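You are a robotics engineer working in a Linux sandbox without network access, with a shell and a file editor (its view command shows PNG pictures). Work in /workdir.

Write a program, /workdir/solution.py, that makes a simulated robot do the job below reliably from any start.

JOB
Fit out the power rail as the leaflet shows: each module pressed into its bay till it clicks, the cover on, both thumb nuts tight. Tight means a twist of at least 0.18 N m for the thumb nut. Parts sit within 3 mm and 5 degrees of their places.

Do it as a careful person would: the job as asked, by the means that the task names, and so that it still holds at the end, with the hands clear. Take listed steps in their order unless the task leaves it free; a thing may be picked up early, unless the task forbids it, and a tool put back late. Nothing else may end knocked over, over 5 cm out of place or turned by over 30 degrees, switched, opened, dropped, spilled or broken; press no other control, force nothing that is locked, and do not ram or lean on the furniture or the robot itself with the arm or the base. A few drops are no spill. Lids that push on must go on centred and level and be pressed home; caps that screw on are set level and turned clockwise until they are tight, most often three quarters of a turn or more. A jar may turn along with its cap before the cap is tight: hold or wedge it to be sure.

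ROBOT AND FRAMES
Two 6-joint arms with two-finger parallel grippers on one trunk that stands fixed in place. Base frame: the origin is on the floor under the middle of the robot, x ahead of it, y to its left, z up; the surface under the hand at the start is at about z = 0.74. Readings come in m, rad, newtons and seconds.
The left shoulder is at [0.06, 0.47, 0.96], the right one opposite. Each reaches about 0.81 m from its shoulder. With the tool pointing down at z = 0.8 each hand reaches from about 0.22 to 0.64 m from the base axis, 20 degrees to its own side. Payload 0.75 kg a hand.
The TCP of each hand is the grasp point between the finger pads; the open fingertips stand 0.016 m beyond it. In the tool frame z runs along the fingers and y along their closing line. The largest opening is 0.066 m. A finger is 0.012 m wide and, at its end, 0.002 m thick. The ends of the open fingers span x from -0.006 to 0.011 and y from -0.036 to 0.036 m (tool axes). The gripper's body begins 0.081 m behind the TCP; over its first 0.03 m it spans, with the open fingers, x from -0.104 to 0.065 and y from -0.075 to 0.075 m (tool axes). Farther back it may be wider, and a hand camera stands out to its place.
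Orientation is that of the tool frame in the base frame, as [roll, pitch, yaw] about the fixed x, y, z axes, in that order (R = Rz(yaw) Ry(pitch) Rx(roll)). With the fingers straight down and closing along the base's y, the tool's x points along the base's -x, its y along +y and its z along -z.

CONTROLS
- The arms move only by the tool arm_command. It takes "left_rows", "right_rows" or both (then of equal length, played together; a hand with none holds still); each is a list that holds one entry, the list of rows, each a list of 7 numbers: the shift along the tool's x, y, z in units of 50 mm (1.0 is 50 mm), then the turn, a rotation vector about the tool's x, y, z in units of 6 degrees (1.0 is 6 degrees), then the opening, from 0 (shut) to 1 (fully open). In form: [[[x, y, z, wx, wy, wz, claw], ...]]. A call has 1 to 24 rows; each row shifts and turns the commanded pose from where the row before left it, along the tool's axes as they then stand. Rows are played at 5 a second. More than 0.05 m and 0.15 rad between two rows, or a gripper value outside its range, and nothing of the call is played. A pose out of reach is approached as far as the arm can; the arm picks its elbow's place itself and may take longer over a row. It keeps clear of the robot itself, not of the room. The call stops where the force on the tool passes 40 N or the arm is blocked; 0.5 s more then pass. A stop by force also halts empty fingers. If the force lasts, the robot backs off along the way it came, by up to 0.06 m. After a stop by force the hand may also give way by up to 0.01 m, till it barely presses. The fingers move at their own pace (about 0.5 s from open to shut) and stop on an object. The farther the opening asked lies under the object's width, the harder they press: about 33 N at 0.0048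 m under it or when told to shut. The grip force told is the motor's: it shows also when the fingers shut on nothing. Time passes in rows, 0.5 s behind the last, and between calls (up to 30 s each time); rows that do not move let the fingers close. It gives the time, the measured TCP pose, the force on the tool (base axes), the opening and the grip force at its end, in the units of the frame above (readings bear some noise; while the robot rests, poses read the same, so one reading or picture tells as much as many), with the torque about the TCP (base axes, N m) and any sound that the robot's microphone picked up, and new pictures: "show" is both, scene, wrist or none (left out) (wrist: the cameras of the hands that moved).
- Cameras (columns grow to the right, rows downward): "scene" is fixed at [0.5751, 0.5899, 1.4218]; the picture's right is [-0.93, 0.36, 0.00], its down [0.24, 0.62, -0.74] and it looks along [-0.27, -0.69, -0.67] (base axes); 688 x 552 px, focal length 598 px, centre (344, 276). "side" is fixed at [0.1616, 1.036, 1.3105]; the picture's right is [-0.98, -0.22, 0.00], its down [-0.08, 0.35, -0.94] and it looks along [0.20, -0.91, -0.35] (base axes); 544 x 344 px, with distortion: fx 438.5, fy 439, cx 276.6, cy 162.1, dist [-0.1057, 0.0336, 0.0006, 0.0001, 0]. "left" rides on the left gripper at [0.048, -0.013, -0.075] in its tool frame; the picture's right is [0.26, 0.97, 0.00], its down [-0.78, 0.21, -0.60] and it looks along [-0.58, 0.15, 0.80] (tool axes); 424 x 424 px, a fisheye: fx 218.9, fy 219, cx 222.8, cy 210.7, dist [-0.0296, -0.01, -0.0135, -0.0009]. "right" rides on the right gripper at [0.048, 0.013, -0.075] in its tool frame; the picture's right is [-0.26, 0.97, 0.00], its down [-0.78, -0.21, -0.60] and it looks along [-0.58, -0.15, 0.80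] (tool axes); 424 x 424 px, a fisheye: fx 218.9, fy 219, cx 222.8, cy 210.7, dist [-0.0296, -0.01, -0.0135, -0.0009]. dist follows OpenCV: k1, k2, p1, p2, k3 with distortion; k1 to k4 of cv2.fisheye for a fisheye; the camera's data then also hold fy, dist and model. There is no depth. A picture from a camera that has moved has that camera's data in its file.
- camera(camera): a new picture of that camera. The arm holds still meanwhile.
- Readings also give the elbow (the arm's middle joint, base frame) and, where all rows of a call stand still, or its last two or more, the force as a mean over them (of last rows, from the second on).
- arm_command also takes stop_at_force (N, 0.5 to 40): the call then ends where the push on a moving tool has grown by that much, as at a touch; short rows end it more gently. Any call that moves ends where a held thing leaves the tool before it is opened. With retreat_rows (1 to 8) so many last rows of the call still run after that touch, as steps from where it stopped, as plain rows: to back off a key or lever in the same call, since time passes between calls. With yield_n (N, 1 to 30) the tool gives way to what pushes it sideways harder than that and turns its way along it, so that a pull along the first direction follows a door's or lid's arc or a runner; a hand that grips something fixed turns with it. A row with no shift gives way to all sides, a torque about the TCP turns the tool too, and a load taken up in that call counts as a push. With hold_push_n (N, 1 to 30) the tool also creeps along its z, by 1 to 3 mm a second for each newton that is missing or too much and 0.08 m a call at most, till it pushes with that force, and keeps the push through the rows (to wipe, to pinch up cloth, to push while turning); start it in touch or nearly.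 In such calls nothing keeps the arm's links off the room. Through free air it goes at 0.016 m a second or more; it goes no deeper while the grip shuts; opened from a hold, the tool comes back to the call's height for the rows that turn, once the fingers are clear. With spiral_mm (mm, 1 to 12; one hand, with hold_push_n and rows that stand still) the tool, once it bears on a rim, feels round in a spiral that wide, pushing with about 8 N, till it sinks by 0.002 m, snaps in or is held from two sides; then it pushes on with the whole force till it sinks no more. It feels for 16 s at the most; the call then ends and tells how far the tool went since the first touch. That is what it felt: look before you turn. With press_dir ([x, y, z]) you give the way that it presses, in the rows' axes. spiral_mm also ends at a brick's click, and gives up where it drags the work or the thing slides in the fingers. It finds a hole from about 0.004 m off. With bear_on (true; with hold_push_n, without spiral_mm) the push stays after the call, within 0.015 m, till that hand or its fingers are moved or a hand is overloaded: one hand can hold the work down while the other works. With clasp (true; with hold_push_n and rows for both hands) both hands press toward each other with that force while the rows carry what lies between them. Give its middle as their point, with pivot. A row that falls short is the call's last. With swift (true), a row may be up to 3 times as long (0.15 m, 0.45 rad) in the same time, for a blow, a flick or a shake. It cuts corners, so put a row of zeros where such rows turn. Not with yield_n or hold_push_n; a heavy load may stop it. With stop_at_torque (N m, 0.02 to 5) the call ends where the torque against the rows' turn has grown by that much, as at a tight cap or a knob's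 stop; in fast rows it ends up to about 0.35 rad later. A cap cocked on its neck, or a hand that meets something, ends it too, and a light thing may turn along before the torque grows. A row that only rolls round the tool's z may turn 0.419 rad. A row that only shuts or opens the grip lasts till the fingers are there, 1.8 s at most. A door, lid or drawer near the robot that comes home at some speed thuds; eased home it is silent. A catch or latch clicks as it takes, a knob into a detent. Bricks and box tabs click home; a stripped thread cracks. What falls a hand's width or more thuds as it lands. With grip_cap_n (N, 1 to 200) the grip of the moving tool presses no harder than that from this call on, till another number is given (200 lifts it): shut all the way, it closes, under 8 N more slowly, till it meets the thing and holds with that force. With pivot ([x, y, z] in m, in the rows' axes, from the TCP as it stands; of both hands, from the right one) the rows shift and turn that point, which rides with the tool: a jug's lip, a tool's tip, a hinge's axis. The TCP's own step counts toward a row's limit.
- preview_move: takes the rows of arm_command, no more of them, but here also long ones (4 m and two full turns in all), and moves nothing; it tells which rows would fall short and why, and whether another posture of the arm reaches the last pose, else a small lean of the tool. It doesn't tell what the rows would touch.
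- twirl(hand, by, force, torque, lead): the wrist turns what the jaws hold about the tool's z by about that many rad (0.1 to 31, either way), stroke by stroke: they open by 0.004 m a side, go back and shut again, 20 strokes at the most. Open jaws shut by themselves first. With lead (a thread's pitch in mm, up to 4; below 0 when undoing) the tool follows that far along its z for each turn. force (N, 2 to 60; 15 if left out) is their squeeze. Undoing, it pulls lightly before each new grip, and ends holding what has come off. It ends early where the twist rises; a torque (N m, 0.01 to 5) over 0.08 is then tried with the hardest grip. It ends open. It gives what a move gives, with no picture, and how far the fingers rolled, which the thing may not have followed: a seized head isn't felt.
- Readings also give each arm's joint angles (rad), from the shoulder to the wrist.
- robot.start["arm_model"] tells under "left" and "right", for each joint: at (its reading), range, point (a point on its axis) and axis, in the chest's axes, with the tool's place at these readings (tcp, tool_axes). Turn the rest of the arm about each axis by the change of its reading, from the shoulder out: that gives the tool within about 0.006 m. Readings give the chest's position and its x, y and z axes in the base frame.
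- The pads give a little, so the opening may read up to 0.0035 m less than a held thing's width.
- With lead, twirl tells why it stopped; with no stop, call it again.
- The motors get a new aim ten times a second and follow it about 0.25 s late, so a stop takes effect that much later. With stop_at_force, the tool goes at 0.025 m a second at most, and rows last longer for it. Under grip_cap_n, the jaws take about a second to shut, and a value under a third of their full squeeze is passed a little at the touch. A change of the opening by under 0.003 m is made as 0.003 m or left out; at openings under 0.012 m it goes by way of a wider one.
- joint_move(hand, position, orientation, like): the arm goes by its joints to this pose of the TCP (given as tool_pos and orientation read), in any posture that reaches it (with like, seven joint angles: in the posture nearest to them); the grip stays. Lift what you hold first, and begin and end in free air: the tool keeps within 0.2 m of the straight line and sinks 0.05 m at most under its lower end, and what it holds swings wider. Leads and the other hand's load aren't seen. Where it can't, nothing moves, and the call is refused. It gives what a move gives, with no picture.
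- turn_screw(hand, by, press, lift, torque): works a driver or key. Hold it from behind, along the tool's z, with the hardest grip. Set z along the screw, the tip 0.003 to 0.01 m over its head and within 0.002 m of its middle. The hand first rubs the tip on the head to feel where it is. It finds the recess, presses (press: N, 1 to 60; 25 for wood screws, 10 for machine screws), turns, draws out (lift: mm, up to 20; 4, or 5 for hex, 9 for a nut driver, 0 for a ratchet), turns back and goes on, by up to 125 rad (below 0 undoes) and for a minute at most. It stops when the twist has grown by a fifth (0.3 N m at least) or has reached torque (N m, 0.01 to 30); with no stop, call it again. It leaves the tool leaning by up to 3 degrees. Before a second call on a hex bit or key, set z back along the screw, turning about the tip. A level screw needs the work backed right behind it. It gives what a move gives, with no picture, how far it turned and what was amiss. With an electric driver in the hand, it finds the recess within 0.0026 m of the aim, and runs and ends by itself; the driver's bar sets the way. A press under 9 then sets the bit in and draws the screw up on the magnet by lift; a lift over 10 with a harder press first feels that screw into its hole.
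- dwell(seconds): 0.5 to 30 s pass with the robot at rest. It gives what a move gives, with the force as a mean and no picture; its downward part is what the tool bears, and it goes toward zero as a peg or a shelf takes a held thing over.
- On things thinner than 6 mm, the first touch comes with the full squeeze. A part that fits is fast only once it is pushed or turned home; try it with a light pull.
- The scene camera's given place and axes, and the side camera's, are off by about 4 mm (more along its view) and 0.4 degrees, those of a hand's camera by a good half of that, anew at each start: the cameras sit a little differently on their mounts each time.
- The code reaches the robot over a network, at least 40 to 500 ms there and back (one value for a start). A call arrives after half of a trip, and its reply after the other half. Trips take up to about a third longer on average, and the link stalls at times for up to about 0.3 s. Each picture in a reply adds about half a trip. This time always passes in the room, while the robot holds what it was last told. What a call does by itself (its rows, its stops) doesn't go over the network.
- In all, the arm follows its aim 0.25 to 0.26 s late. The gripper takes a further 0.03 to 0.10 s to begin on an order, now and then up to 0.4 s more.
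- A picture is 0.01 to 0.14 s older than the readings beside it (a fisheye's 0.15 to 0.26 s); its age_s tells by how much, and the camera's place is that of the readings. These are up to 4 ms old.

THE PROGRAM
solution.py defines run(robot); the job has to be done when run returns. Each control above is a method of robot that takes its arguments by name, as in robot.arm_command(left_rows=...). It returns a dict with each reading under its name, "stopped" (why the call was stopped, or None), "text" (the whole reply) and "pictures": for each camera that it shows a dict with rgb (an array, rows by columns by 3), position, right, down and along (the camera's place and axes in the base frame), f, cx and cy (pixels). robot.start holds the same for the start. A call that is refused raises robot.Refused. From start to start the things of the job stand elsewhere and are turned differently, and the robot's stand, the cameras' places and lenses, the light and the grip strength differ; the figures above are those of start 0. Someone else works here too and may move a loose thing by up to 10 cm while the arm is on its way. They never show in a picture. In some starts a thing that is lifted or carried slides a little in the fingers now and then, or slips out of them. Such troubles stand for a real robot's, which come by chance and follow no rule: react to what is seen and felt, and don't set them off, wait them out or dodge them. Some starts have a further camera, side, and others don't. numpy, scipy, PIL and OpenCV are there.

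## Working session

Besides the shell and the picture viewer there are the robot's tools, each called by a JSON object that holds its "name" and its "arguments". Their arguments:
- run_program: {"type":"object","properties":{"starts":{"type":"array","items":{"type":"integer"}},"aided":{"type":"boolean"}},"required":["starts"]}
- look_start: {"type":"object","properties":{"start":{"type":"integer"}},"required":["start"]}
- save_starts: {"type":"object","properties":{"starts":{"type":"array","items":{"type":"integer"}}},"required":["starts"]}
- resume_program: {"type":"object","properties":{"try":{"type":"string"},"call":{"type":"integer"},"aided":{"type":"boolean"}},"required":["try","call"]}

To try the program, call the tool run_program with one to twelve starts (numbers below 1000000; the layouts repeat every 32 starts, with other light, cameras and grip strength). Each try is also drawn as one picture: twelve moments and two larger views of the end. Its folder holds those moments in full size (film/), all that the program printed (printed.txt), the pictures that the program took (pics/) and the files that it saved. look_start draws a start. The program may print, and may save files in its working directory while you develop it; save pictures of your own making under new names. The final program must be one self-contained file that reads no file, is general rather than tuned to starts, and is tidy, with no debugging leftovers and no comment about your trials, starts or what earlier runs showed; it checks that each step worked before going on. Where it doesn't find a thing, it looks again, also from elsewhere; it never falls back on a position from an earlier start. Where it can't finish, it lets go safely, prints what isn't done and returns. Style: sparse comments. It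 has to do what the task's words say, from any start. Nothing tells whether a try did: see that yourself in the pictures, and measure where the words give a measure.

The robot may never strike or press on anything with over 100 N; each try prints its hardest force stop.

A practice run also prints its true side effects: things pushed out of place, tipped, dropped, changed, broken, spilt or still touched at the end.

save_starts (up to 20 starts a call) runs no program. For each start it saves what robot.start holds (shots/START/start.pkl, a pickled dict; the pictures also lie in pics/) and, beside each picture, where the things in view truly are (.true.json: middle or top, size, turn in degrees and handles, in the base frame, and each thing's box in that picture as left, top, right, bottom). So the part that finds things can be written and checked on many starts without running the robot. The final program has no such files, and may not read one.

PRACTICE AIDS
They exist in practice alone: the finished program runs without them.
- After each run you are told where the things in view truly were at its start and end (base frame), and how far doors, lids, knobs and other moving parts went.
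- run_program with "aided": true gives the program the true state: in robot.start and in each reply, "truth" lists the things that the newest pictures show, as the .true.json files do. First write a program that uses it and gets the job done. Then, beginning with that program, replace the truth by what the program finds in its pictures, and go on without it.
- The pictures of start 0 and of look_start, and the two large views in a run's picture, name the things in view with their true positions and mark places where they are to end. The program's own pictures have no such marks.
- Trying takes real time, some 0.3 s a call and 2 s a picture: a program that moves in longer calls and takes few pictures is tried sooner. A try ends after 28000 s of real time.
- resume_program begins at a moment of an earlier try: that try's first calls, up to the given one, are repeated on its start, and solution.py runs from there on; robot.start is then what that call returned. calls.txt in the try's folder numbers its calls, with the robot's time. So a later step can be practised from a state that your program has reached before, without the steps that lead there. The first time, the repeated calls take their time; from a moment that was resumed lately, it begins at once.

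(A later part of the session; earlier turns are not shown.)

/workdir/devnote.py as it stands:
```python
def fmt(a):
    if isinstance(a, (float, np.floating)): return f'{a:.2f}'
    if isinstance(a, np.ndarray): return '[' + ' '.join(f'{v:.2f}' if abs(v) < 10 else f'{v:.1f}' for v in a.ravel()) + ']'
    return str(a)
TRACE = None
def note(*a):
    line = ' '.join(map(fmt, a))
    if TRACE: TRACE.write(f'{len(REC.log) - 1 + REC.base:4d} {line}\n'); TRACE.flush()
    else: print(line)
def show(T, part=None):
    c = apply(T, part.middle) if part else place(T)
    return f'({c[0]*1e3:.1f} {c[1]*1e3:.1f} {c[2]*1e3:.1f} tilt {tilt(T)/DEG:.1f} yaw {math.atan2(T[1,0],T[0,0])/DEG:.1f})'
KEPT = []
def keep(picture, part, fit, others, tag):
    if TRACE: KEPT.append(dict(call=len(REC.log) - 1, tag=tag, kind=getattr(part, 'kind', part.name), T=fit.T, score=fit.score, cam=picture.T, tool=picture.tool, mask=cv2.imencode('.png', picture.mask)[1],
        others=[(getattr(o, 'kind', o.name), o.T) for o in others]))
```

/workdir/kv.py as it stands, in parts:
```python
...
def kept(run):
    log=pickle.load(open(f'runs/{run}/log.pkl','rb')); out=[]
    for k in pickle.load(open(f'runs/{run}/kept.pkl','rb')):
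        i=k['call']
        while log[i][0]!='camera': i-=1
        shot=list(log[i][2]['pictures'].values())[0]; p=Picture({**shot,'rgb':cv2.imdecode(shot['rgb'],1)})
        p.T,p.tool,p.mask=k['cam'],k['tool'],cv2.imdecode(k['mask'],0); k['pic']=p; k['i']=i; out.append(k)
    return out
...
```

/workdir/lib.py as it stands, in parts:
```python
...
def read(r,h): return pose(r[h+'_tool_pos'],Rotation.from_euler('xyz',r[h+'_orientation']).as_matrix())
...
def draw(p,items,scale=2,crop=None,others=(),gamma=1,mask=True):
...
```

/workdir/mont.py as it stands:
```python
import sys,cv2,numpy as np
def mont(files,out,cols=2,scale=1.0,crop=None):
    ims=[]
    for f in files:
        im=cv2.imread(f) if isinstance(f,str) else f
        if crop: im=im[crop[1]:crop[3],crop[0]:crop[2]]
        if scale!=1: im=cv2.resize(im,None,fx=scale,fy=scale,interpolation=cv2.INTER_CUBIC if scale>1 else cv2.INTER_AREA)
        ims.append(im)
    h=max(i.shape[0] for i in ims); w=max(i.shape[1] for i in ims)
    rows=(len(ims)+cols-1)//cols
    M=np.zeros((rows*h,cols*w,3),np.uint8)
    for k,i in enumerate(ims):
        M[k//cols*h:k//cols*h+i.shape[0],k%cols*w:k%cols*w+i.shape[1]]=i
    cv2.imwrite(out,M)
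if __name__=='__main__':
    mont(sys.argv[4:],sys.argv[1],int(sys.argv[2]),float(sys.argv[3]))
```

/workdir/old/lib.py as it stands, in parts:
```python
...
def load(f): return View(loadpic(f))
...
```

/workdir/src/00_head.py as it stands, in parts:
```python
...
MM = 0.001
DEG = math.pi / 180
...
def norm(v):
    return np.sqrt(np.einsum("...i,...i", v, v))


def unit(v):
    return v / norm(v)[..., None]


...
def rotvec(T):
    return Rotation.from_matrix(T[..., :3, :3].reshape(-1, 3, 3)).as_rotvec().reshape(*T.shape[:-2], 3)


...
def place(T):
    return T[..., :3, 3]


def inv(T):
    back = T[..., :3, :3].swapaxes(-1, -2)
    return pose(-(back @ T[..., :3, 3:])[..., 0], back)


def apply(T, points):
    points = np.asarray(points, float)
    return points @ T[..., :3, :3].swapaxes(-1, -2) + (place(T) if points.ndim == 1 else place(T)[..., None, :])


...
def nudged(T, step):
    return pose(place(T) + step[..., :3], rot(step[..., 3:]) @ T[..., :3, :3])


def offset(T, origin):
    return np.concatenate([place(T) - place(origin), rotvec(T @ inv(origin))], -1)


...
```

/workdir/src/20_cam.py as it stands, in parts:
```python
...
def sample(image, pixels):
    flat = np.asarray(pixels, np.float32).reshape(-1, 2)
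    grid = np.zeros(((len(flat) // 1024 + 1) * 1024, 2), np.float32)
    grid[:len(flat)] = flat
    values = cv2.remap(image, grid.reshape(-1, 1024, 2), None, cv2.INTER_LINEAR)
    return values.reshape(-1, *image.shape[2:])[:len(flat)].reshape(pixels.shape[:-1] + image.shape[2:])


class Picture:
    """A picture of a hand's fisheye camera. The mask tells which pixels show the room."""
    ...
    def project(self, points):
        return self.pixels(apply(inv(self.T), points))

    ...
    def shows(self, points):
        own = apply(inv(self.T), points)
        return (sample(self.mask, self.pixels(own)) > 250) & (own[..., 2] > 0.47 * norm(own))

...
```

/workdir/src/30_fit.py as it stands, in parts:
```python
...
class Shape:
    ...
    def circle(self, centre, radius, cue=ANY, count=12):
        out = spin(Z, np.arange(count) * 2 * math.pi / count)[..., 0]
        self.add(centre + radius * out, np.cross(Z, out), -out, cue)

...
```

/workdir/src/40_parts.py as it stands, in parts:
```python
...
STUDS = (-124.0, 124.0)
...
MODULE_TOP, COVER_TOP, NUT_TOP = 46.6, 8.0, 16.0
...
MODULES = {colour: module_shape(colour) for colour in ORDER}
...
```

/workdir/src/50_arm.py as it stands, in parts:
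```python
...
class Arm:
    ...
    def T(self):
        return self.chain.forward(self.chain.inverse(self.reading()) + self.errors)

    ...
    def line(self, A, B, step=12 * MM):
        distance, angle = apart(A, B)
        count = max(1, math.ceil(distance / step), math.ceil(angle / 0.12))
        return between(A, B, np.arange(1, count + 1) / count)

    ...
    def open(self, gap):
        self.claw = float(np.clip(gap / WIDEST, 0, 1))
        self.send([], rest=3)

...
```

```bash
cd /workdir; cat runs/012_start1/trace.txt | cut -c1-200 | head -90; python3 kv.py 012_start1 62 200
```

```text
  59 fingertips left 0.43 70.00 20.00
  63 rail 0.79 447 [-0.92 1.09 0.22 0.01 0.46 0.43]
  63 in bay 0.66 93 [0.48 -0.13 16.6 1.74 0.70 -0.03]
  67 at latch [2.95 -0.31 4.01 -0.24 -0.56 -0.01] [0.20 0.10 5.60]
  68 push 5 0 [0.40 0.83 -0.75 0.28 -0.08 0.25] [1.79 -1.69 8.50] 2.46 [58.0 90.9 64.9 52.8 97.7 93.3]
  69 push 10 0 [0.06 1.29 -0.86 0.47 0.08 0.27] [-0.77 0.89 10.6] -1.17 [58.0 92.0 62.3 52.4 3.64 94.3]
  70 push 15 0 [0.32 0.64 -2.44 0.28 -0.09 0.21] [1.59 -2.15 15.2] 2.64 [57.7 93.4 66.1 53.2 94.1 93.1]
  71 push 20 0 [0.01 1.42 -4.03 0.37 0.11 0.15] [5.55 -6.10 16.7] 8.23 [58.9 94.5 68.5 50.8 93.6 96.0]
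  72   TEXT heard: snap
  72 push 24 0 [-0.82 2.04 -8.72 0.67 0.75 0.46] [-1.38 2.19 14.5] -2.51 [59.5 5.51 60.6 46.0 2.33 94.0]
  75 rail 0.79 355 [0.16 0.33 0.31 -0.03 0.39 0.04]
  75 in bay 0.66 83 [0.13 0.27 0.58 1.37 -0.39 0.03]
  77 sight white module 0.72 122 contrast 0.52 (421.2 205.1 774.0 tilt 0.2 yaw -3.8) moved [1.98 2.09 0.31]
  77    rib [0.84 0.12 0.25] 147.40 [-0.07 0.49 0.87]
  77    rib now 1.23 (421.2 205.1 774.0 tilt 0.0 yaw -3.8)
  77 plan white module left 0.18 lean 50.00 closing [-0.00 -1.00 0.00] rests 820
  80 sight white module 0.76 124 contrast 0.45 (421.5 206.0 773.9 tilt 0.8 yaw -3.2) moved [0.32 0.93 -0.06]
  80    rib now 1.23 (421.5 206.0 773.9 tilt 0.0 yaw -3.2)
  83 at grasp [0.13 0.42 0.77 -0.09 -0.30 0.06] [-0.10 -0.90 1.10]
  84 gap 43.70 [-0.36 0.41 0.48 0.16 -0.30 -0.14] [0.66 0.01 2.96]
  86 grip 0.69 0.70 87 [0.59 -0.03 0.19 -0.09 0.57 -0.13] [0.04 -0.00 0.01 -0.02 0.08 -0.01] gap 43.70
  86 next 0.00 3.13
  90 grip 0.75 0.76 91 [-3.38 -0.08 3.78 0.13 1.20 0.10] [-0.06 0.01 0.17 -0.03 0.12 0.02] gap 43.70
  90 rail 0.79 249 [3.55 0.32 1.48 -0.20 -0.10 0.27]
  93    start [-0.36 -0.07 -0.31 0.13 -0.05 -0.15]
  94    step [-0.89 -0.82 -8.26 3.66 -3.32 0.08] [-4.40 3.40 3.40]
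  95    level [-0.96 -0.85 -10.9 -0.32 0.05 0.20] [-10.0 9.60 6.90]
  95    end [-0.96 -0.85 -10.9 -0.32 0.05 0.20] [-10.0 9.60 6.90]
  98 CHECKPOINT in1
  98 fingertips left 0.27 40.00 30.00
 102 rail 0.69 239 [-3.47 1.05 -1.46 -0.08 0.07 -0.45]
 102 in bay 0.68 101 [0.21 0.14 15.8 -0.01 -1.68 -0.06]
 107 at latch [0.81 -1.29 6.19 -0.22 -0.22 0.23] [0.00 -0.60 6.40]
 108 push 5 0 [-0.57 -0.78 0.42 -0.26 0.03 0.13] [0.55 -1.24 7.16] 1.28 [61.4 82.1 29.2 14.3 17.4 30.8]
 109 push 10 0 [-1.32 -1.17 -0.56 -0.05 0.43 0.04] [-6.40 5.35 10.2] -8.27 [61.0 86.9 20.7 10.7 28.5 32.9]
 110 push 15 0 [-1.12 -1.15 -1.29 0.04 0.30 0.02] [-4.00 1.95 14.4] -4.15 [60.6 88.3 20.7 14.1 26.7 31.7]
 111 push 20 0 [-1.11 -1.15 -1.57 0.03 0.29 -0.09] [-1.33 0.51 17.6] -1.28 [60.9 88.7 21.0 12.4 26.0 35.1]
 112 push 24 0 [-1.12 -1.02 -2.42 -0.27 0.31 -0.18] [3.56 -5.50 21.3] 6.45 [62.6 87.5 27.7 4.41 17.1 42.1]
 113 push 28 0 [-1.69 -0.36 -3.27 0.07 0.44 -0.02] [1.05 -1.10 20.2] 1.52 [61.4 88.4 26.8 11.0 22.8 34.8]
 114   TEXT heard: snap
 114 push 32 0 [-3.06 1.84 -8.62 0.78 0.92 -0.16] [1.07 -2.30 21.2] 2.41 [62.0 94.4 28.9 12.3 29.4 37.4]
 117 rail 0.78 206 [0.13 -0.21 0.13 -0.14 0.14 -0.05]
 117 in bay 0.77 89 [0.10 -0.24 1.66 1.32 -0.87 0.11]
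 120 sight white module 0.71 122 contrast 0.73 (353.1 -302.3 772.6 tilt 0.6 yaw 15.2) moved [0.64 2.29 -1.60]
 120    rib [0.12 0.07 0.22] 150.86 [-0.05 0.49 0.87]
 120    rib now 0.48 (353.1 -302.3 772.6 tilt 0.0 yaw 15.2)
 120 plan white module right 0.04 lean 20.00 closing [0.00 1.00 0.00] rests 892
 123 sight white module 0.78 135 contrast 0.35 (352.1 -302.9 773.5 tilt 2.5 yaw 15.6) moved [-1.07 -0.67 0.88]
 123    rib now 0.48 (352.1 -302.9 773.5 tilt 0.0 yaw 15.6)
 125 at grasp [-0.07 0.40 -0.22 -0.07 0.15 0.21] [-0.20 -0.30 1.60]
 126 gap 43.70 [0.02 0.71 -0.53 0.21 0.17 0.23] [1.93 0.26 6.28]
 128 grip 0.72 0.72 79 [-0.27 0.08 -0.31 0.09 -0.18 0.06] [-0.22 0.00 -0.12 -0.01 -0.34 0.01] gap 43.70
 128 next 0.00 3.04
 130 grip 0.76 0.77 79 [-0.01 -0.05 -0.36 0.01 -0.22 -0.05] [-0.32 -0.03 -0.04 -0.03 -0.44 -0.04] gap 43.70
 130 rail 0.88 190 [-2.08 -1.33 -1.88 0.18 -0.09 0.05]
 132    start [-0.24 0.18 -0.25 0.18 0.14 0.24]
 133    step [3.85 1.53 -4.80 3.56 3.46 -0.30] [-2.60 -3.80 2.80]
 134    level [5.24 1.37 -6.00 -0.48 -0.45 -0.18] [-13.0 -13.6 10.3]
 135    end [5.14 1.50 -6.50 -0.27 -0.45 0.03] [-3.50 -7.10 16.7]
 138 CHECKPOINT in2
 138 fingertips right 0.07 130.00 15.00
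 141 rail 0.68 308 [1.77 -0.88 0.97 0.08 -0.00 0.15]
 141 in bay 0.20 111 [-1.05 0.19 22.5 0.57 -1.52 -0.14]
 141 Traceback (most recent call last):
  File "solution.py", line 1534, in run
    try: _run(REC)
         ~~~~^^^^^
  File "solution.py", line 1487, in run
    print(part.name, b.press_home(part))
                     ~~~~~~~~~~~~^^^^^^
  File "solution.py", line 1464, in press_home
    height = self.height_in_bay(arm, part)
  File "solution.py", line 1450, in height_in_bay
    raise Trouble(f"the {part.name} is not in its bay")
<run_path>.Trouble: the white module is not in its bay
```

View /workdir/v/a.png

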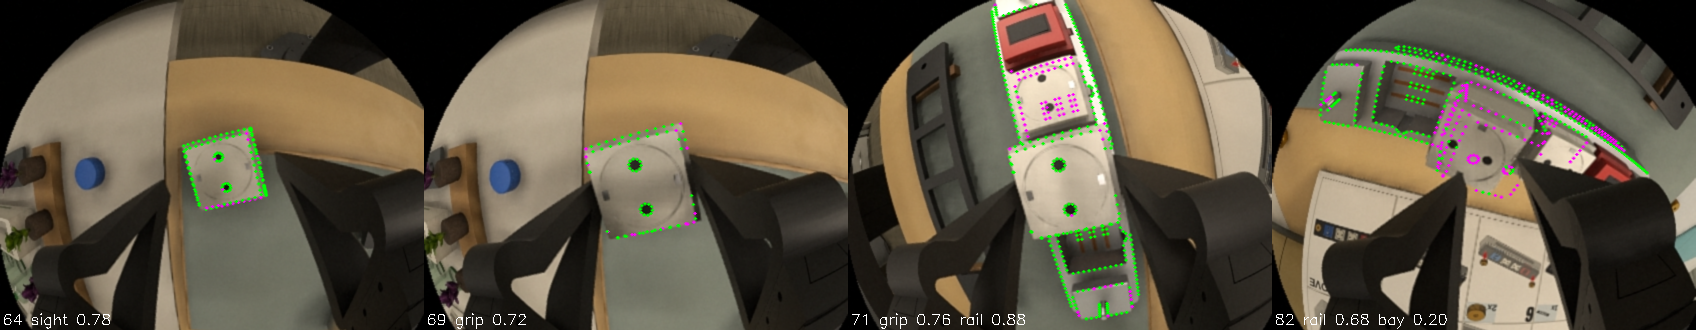

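```bash
cd /workdir; cat > t.py <<'E'
from lib import *
for run in ('011_start1','012_start1'):
  log=pickle.load(open(f'runs/{run}/log.pkl','rb'))
  mount={s:inv(read(log[0][2],s))@Picture({**log[0][2]['pictures'][s],'rgb':np.zeros((9,9,3))}).T for s in ('left','right')}
  for i,(n,kw,r) in enumerate(log):
    if n=='camera' and i>26*(run[2]=='1'):
        s=kw['camera']; sh=r['pictures'][s]; T=Picture({**sh,'rgb':np.zeros((9,9,3))}).T@inv(mount[s])
        k=i-1
        while log[k][0]=='camera': k-=1
        rows=log[k][1].get(s+'_rows',[[]])[0]
        print(run,i,s,'age',sh.get('age_s'),'diff',offset(T,read(log[k][2],s))*U, len(rows), np.array(rows[-2][:3])*50 if len(rows)>1 else '')
print(r.keys(), log[-1][2]['text'], {k:v for k,v in sh.items() if k!='rgb'})
E
python3 t.py | cut -c1-400; python3 kv.py 012_start1 71 71 3
```

```text
011_start1 29 right age 0.217 diff [-1.11  0.82 -0.39  0.1  -0.12 -0.06] 16 [11.42 12.31  6.  ]
011_start1 32 right age 0.203 diff [-0.99  0.77 -0.39  0.09 -0.01 -0.16] 5 [2.87 3.57 4.89]
011_start1 39 right age 0.204 diff [-1.15  0.56 -0.5   0.17 -0.03 -0.06] 4 [-7.68  0.1  -6.36]
011_start1 41 right age 0.213 diff [-0.4  -0.16 -0.4   0.06  0.06 -0.15] 19 [12.18 -0.05  9.27]
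011_start1 50 right age 0.217 diff [-0.53 -0.03 -0.46  0.08  0.02  0.03] 4 [-2.34  0.61 -1.69]
011_start1 63 left age 0.19 diff [-0.52  0.09  0.15  0.03  0.07 -0.02] 3 [0. 0. 0.]
011_start1 74 left age 0.201 diff [-0.36 -0.02  0.25  0.11  0.08 -0.01] 3 [-7.67 -0.73 -8.1 ]
011_start1 76 left age 0.204 diff [-0.33  0.83 -0.11  0.17 -0.15  0.08] 21 [ 6.85 -5.53 -3.5 ]
011_start1 79 left age 0.196 diff [-0.36  1.15 -0.33  0.11 -0.21 -0.01] 23 [-3.41 16.16 -3.39]
011_start1 85 left age 0.196 diff [-0.37  1.28 -0.15  0.1  -0.18  0.03] 4 [ 7.89 -1.06 -6.2 ]
011_start1 89 left age 0.191 diff [ 0.36  1.17 -0.3  -0.11 -0.07 -0.05] 10 [-10.44   1.3   10.03]
011_start1 101 left age 0.193 diff [-0.75  0.33  0.01  0.18 -0.04 -0.03] 3 [0. 0. 0.]
011_start1 112 left age 0.205 diff [-0.72  0.16  0.32  0.2  -0.03 -0.02] 3 [-5.96  1.32 -6.22]
011_start1 115 right age 0.191 diff [ 0.7   0.65 -0.18 -0.03 -0.12 -0.15] 22 [ 1.96 -4.74  6.01]
011_start1 118 right age 0.206 diff [ 0.11  0.03 -0.12  0.01 -0.07 -0.04] 21 [-1.5  -0.1   0.56]
011_start1 125 right age 0.217 diff [ 0.56 -0.01  0.17  0.04 -0.07 -0.06] 4 [ 3.32 -0.37 -9.45]
011_start1 128 right age 0.207 diff [-0.82  0.39 -0.73  0.09  0.01 -0.05] 2 [-4.98 -0.11 13.71]
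011_start1 138 right age 0.188 diff [ 0.31 -0.06 -0.22 -0.02 -0.13 -0.08] 3 [0. 0. 0.]
011_start1 149 right age 0.199 diff [ 0.43 -0.07 -0.06 -0.03 -0.05 -0.13] 4 [-4.57 -0.37 -7.54]
011_start1 152 left age 0.212 diff [-0.03  0.05  0.38 -0.06 -0.04 -0.05] 13 [ 13.57 -26.92  10.9 ]
011_start1 155 left age 0.21 diff [ 0.47  1.26 -0.29 -0.08 -0.14 -0.03] 19 [-4.03 -0.71 13.05]
011_start1 162 left age 0.191 diff [ 0.31  1.66  0.04 -0.09 -0.16  0.04] 4 [ 2.89  0.93 -9.47]
011_start1 172 right age 0.211 diff [ 0.99  0.02 -0.19  0.02 -0.06 -0.05] 18 [-3.5  14.49 29.87]
012_start1 4 left age 0.217 diff [-0.5  -0.12 -0.    0.12  0.05 -0.03] 3 [0. 0. 0.]
012_start1 16 left age 0.189 diff [-0.54  0.01  0.2   0.07 -0.    0.01] 3 [0. 0. 0.]
012_start1 18 left age 0.198 diff [-0.9   0.92 -0.08  0.17 -0.1   0.04] 22 [ 7.27 -5.81 -3.94]
012_start1 21 left age 0.196 diff [-0.77  1.29 -0.15  0.06 -0.23 -0.09] 23 [-3.13 16.06 -3.42]
012_start1 27 left age 0.207 diff [-0.62  1.41 -0.07  0.07 -0.13  0.06] 4 [ 7.91 -1.   -6.22]
012_start1 31 left age 0.204 diff [ 0.44  1.24 -0.01 -0.12 -0.09  0.08] 7 [-10.56   1.33   9.98]
012_start1 43 left age 0.207 diff [-0.83  0.56  0.01  0.18  0.06 -0.05] 3 [0. 0. 0.]
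012_start1 58 left age 0.194 diff [-0.88  0.52  0.31  0.11 -0.02 -0.09] 3 [0. 0. 0.]
012_start1 61 right age 0.196 diff [ 1.1   0.77 -0.24  0.01 -0.07 -0.1 ] 22 [ 1.95 -4.71  6.06]
012_start1 64 right age 0.184 diff [ 0.29  0.06 -0.22 -0.09 -0.03 -0.1 ] 21 [-1.46 -0.18  0.43]
012_start1 69 right age 0.188 diff [ 0.43 -0.25 -0.39 -0.07 -0.04 -0.05] 4 [ 3.34 -0.45 -9.43]
012_start1 71 right age 0.211 diff [-1.14  0.71 -0.7   0.14  0.   -0.05] 24 [-5.35 -0.13 14.41]
012_start1 82 right age 0.199 diff [ 0.43 -0.25 -0.19  0.01  0.04 -0.09] 3 [0. 0. 0.]
dict_keys(['stopped', 'text', 'taken', 'pictures']) taken {'position': array([ 0.45, -0.09,  0.91]), 'right': array([-0.43,  0.9 ,  0.07]), 'down': array([0.58, 0.22, 0.78]), 'along': array([ 0.69,  0.38, -0.62]), 'f': 218.9, 'cx': 222.8, 'cy': 210.7, 'fy': 219.0, 'dist': array([-0.03, -0.01, -0.01, -0.  ]), 'model': 'fisheye', 'age_s': 0.199}
```

View /workdir/v/a.png

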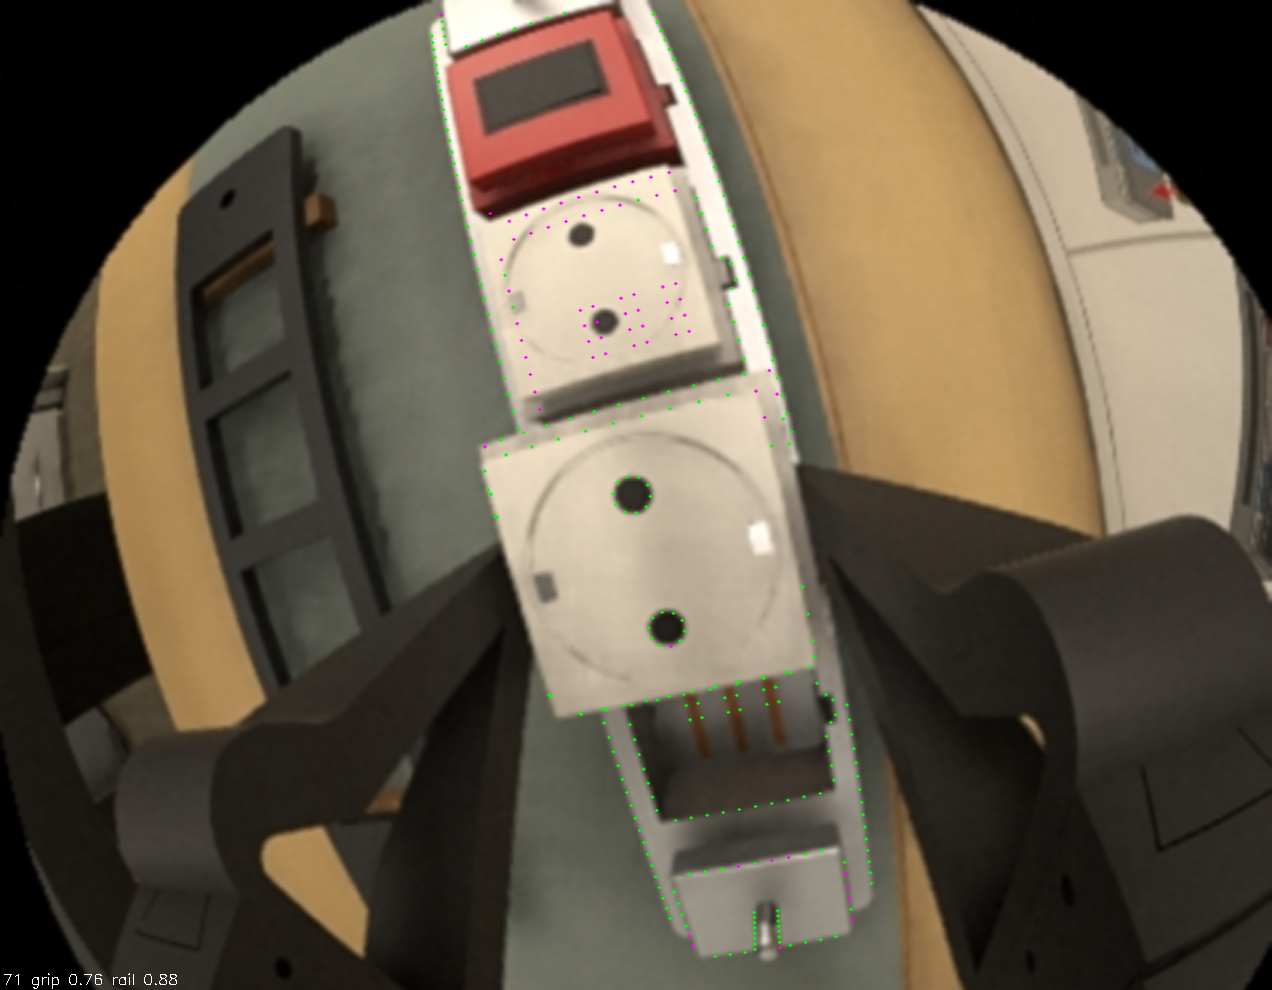

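```bash
cd /workdir; cat > t.py <<'E'
from lib import *
for run in ('011_start1','011_start0','007_start4'):
  log=pickle.load(open(f'runs/{run}/log.pkl','rb'))
  cam=lambda sh:Picture({**sh,'rgb':np.zeros((9,9,3))}).T
  for s in ('left','right'):
    obs=[(read(log[0][2],s),cam(log[0][2]['pictures'][s]))]
    for i,(n,kw,r) in enumerate(log):
      if n=='camera' and kw['camera']==s:
        k=i-1
        while log[k][0]=='camera': k-=1
        obs.append((read(log[k][2],s),cam(r['pictures'][s])))
    A=np.array([o[0] for o in obs]); C=np.array([o[1] for o in obs]); M0=inv(A[0])@C[0]
    def res(x): return (offset(nudged(A@nudged(M0,x[:6]),x[6:]),C)*U*[1,1,1,3,3,3]).ravel()
    r=least_squares(res,np.zeros(12),x_scale=1e-3)
    M=nudged(M0,r.x[:6])
    print(run,s,len(obs),'rms0',res(np.zeros(12)).reshape(-1,6).std(0),'rms',r.fun.reshape(-1,6).std(0),'world',r.x[6:]*U,'mount',place(M)*1e3,rotvec(M)/DEG, 'told',place(M0)*1e3)
for run,ck in (('011_start1','survey'),('011_start0','survey'),('007_start4','over')):
  d=pickle.load(open(f'runs/{run}/ck_{ck}.pkl','rb'))
  for a in d['arms']: print(run,a['side'],place(a['mount'])*1e3,rotvec(a['mount'])/DEG,a['errors']/DEG)
E
python3 t.py | cut -c1-400
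```

```text
011_start1 left 18 rms0 [0.38 0.59 0.25 0.31 0.28 0.12] rms [0.16 0.18 0.16 0.11 0.14 0.12] world [-0.23  0.61 -0.46  0.04 -0.09  0.02] mount [ 47.63 -12.6  -75.1 ] [-31.15 -23.99  72.48] told [ 47.95 -12.04 -74.48]
011_start1 right 19 rms0 [0.58 0.3  0.18 0.17 0.16 0.19] rms [0.17 0.14 0.17 0.11 0.14 0.18] world [-0.09  0.63 -0.76  0.06 -0.06 -0.01] mount [ 47.75  12.68 -75.04] [-25.7  -33.38 100.79] told [ 47.78  13.39 -74.41]
011_start0 left 7 rms0 [0.22 0.6  0.22 0.1  0.09 0.27] rms [0.19 0.23 0.14 0.06 0.09 0.25] world [ 0.89  0.45 -0.6   0.04  0.01  0.01] mount [ 48.09 -12.77 -75.57] [-31.12 -24.01  72.41] told [ 47.12 -12.68 -74.88]
011_start0 right 15 rms0 [0.33 0.42 0.28 0.12 0.15 0.13] rms [0.22 0.27 0.23 0.09 0.12 0.13] world [ 0.6  -0.1  -0.66 -0.03  0.03  0.06] mount [ 47.65  12.93 -75.09] [-25.69 -33.37 100.84] told [ 47.2   12.88 -74.36]
007_start4 left 16 rms0 [0.24 0.27 0.16 0.33 0.26 0.19] rms [0.17 0.19 0.11 0.12 0.1  0.1 ] world [-0.05 -0.41 -0.17  0.13  0.06 -0.04] mount [ 47.75 -12.56 -74.92] [-31.16 -23.98  72.43] told [ 47.88 -12.79 -74.7 ]
007_start4 right 10 rms0 [0.15 0.27 0.11 0.22 0.25 0.22] rms [0.13 0.13 0.1  0.13 0.07 0.1 ] world [ 0.04 -0.39 -0.41  0.15  0.03 -0.02] mount [ 47.6   12.6  -75.02] [-25.67 -33.37 100.81] told [ 47.5   12.38 -74.7 ]
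011_start1 left [ 45.93 -12.49 -76.08] [-31.23 -23.87  72.13] [ 1.27 -0.22 -0.11 -3.27 -0.39 -3.26]
011_start1 right [ 49.87  14.37 -78.54] [-25.67 -33.45 100.88] [-0.24 -0.03 -0.16 -0.24  0.45 -0.74]
011_start0 left [ 50.7  -16.14 -75.1 ] [-31.   -23.92  72.33] [-0.83  0.13  0.17  4.08 -1.12  1.18]
011_start0 right [ 47.94  11.33 -76.9 ] [-25.66 -33.36 100.75] [ 1.31  0.75 -1.1  -1.86 -1.58  1.57]
007_start4 left [ 49.29 -13.16 -80.49] [-30.96 -23.75  72.42] [-0.55 -0.39  0.84  1.11 -1.18 -1.86]
007_start4 right [ 47.67  13.21 -73.35] [-25.63 -33.11 100.98] [-0.12  0.    0.01 -0.36  1.1  -3.04]
```

```bash
cd /workdir; cat > t.py <<'E'
from kv import *
c=[]
for run in ('011_start1','012_start1','011_start0','007_start4','010_start4'):
  if not os.path.exists(f'runs/{run}/kept.pkl'): continue
  for k in kept(run):
    if k['kind']=='rail':
        for x in STUDS:
            P=apply(k['T'],np.array([x,0,58])*MM); p=k['pic']
            if p.shows(P): c.append((norm(P-place(p.T)),k,x,P))
c.sort(key=lambda e:e[0]); ims=[]
for d,k,x,P in c[:12]:
    p=k['pic']; u,v=p.project(P); im=draw(p,[],7,(u,v,22),mask=False)
    for z in (46,60,63,66):
        a=(p.project(apply(k['T'],np.array([x,0,z])*MM))-[u,v])*7+154+3
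        cv2.circle(im,tuple(np.int_(a)),2,(0,0,255),-1)
    e=apply(inv(k['T']),place(p.T))*1e3-[x,0,58]
    cv2.putText(im,fmt(e),(2,300),0,.5,(0,255,255),1); ims.append(im)
mont(ims,'v/a.png',4)
E
python3 t.py
```

```text
(no output)
```

View /workdir/v/a.png

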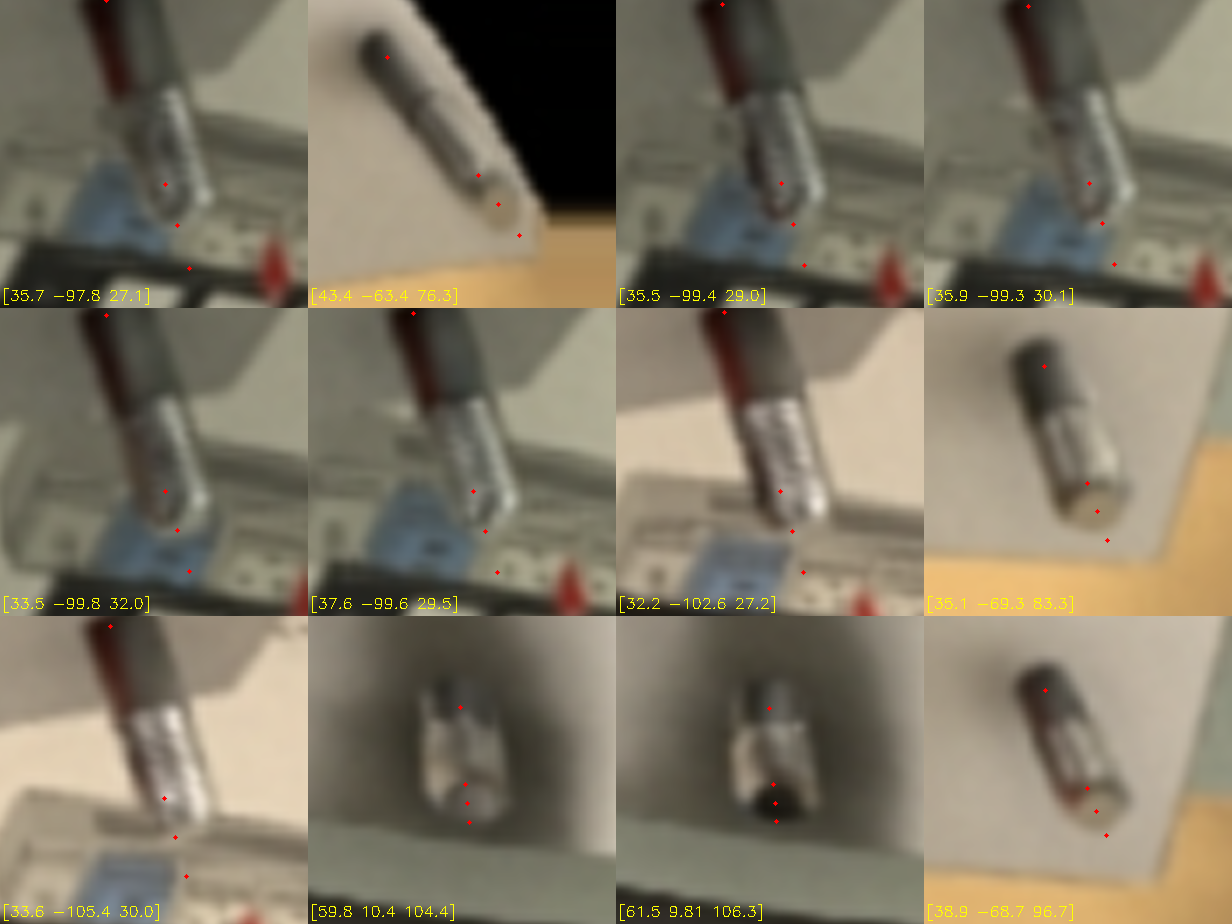

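```bash
cd /workdir; cat > t.py <<'E'
from kv import *
ims=[]; seen={}
for run in ('011_start1','011_start0','007_start4','012_start1'):
  if not os.path.exists(f'runs/{run}/kept.pkl'): continue
  for k in kept(run):
    if k['kind'] in MODULES and k['score']>.6:
        e=apply(inv(k['T']),place(k['pic'].T))-Z*.046; seen.setdefault(k['kind'],[]).append((norm(e)/unit(e)[2],k,e))
for kind,l in seen.items():
    l.sort(key=lambda e:e[0])
    for _,k,e in l[:8:2]:
        g=np.stack(np.meshgrid(np.linspace(-25,25,301),np.linspace(25,-25,301),[MODULE_TOP]),-1)[:,:,0]*MM
        im=np.uint8(sample(k['pic'].rgb,k['pic'].project(apply(k['T'],g)))[:,:,::-1].clip(0,255)).copy()
        for t in range(0,301,30): cv2.line(im,(t,0),(t,6),(0,255,255)); cv2.line(im,(0,t),(6,t),(0,255,255))
        cv2.putText(im,fmt(e*1e3),(2,296),0,.45,(0,255,255),1); ims.append(im)
mont(ims,'v/a.png',4)
E
python3 t.py
```

```text
(no output)
```

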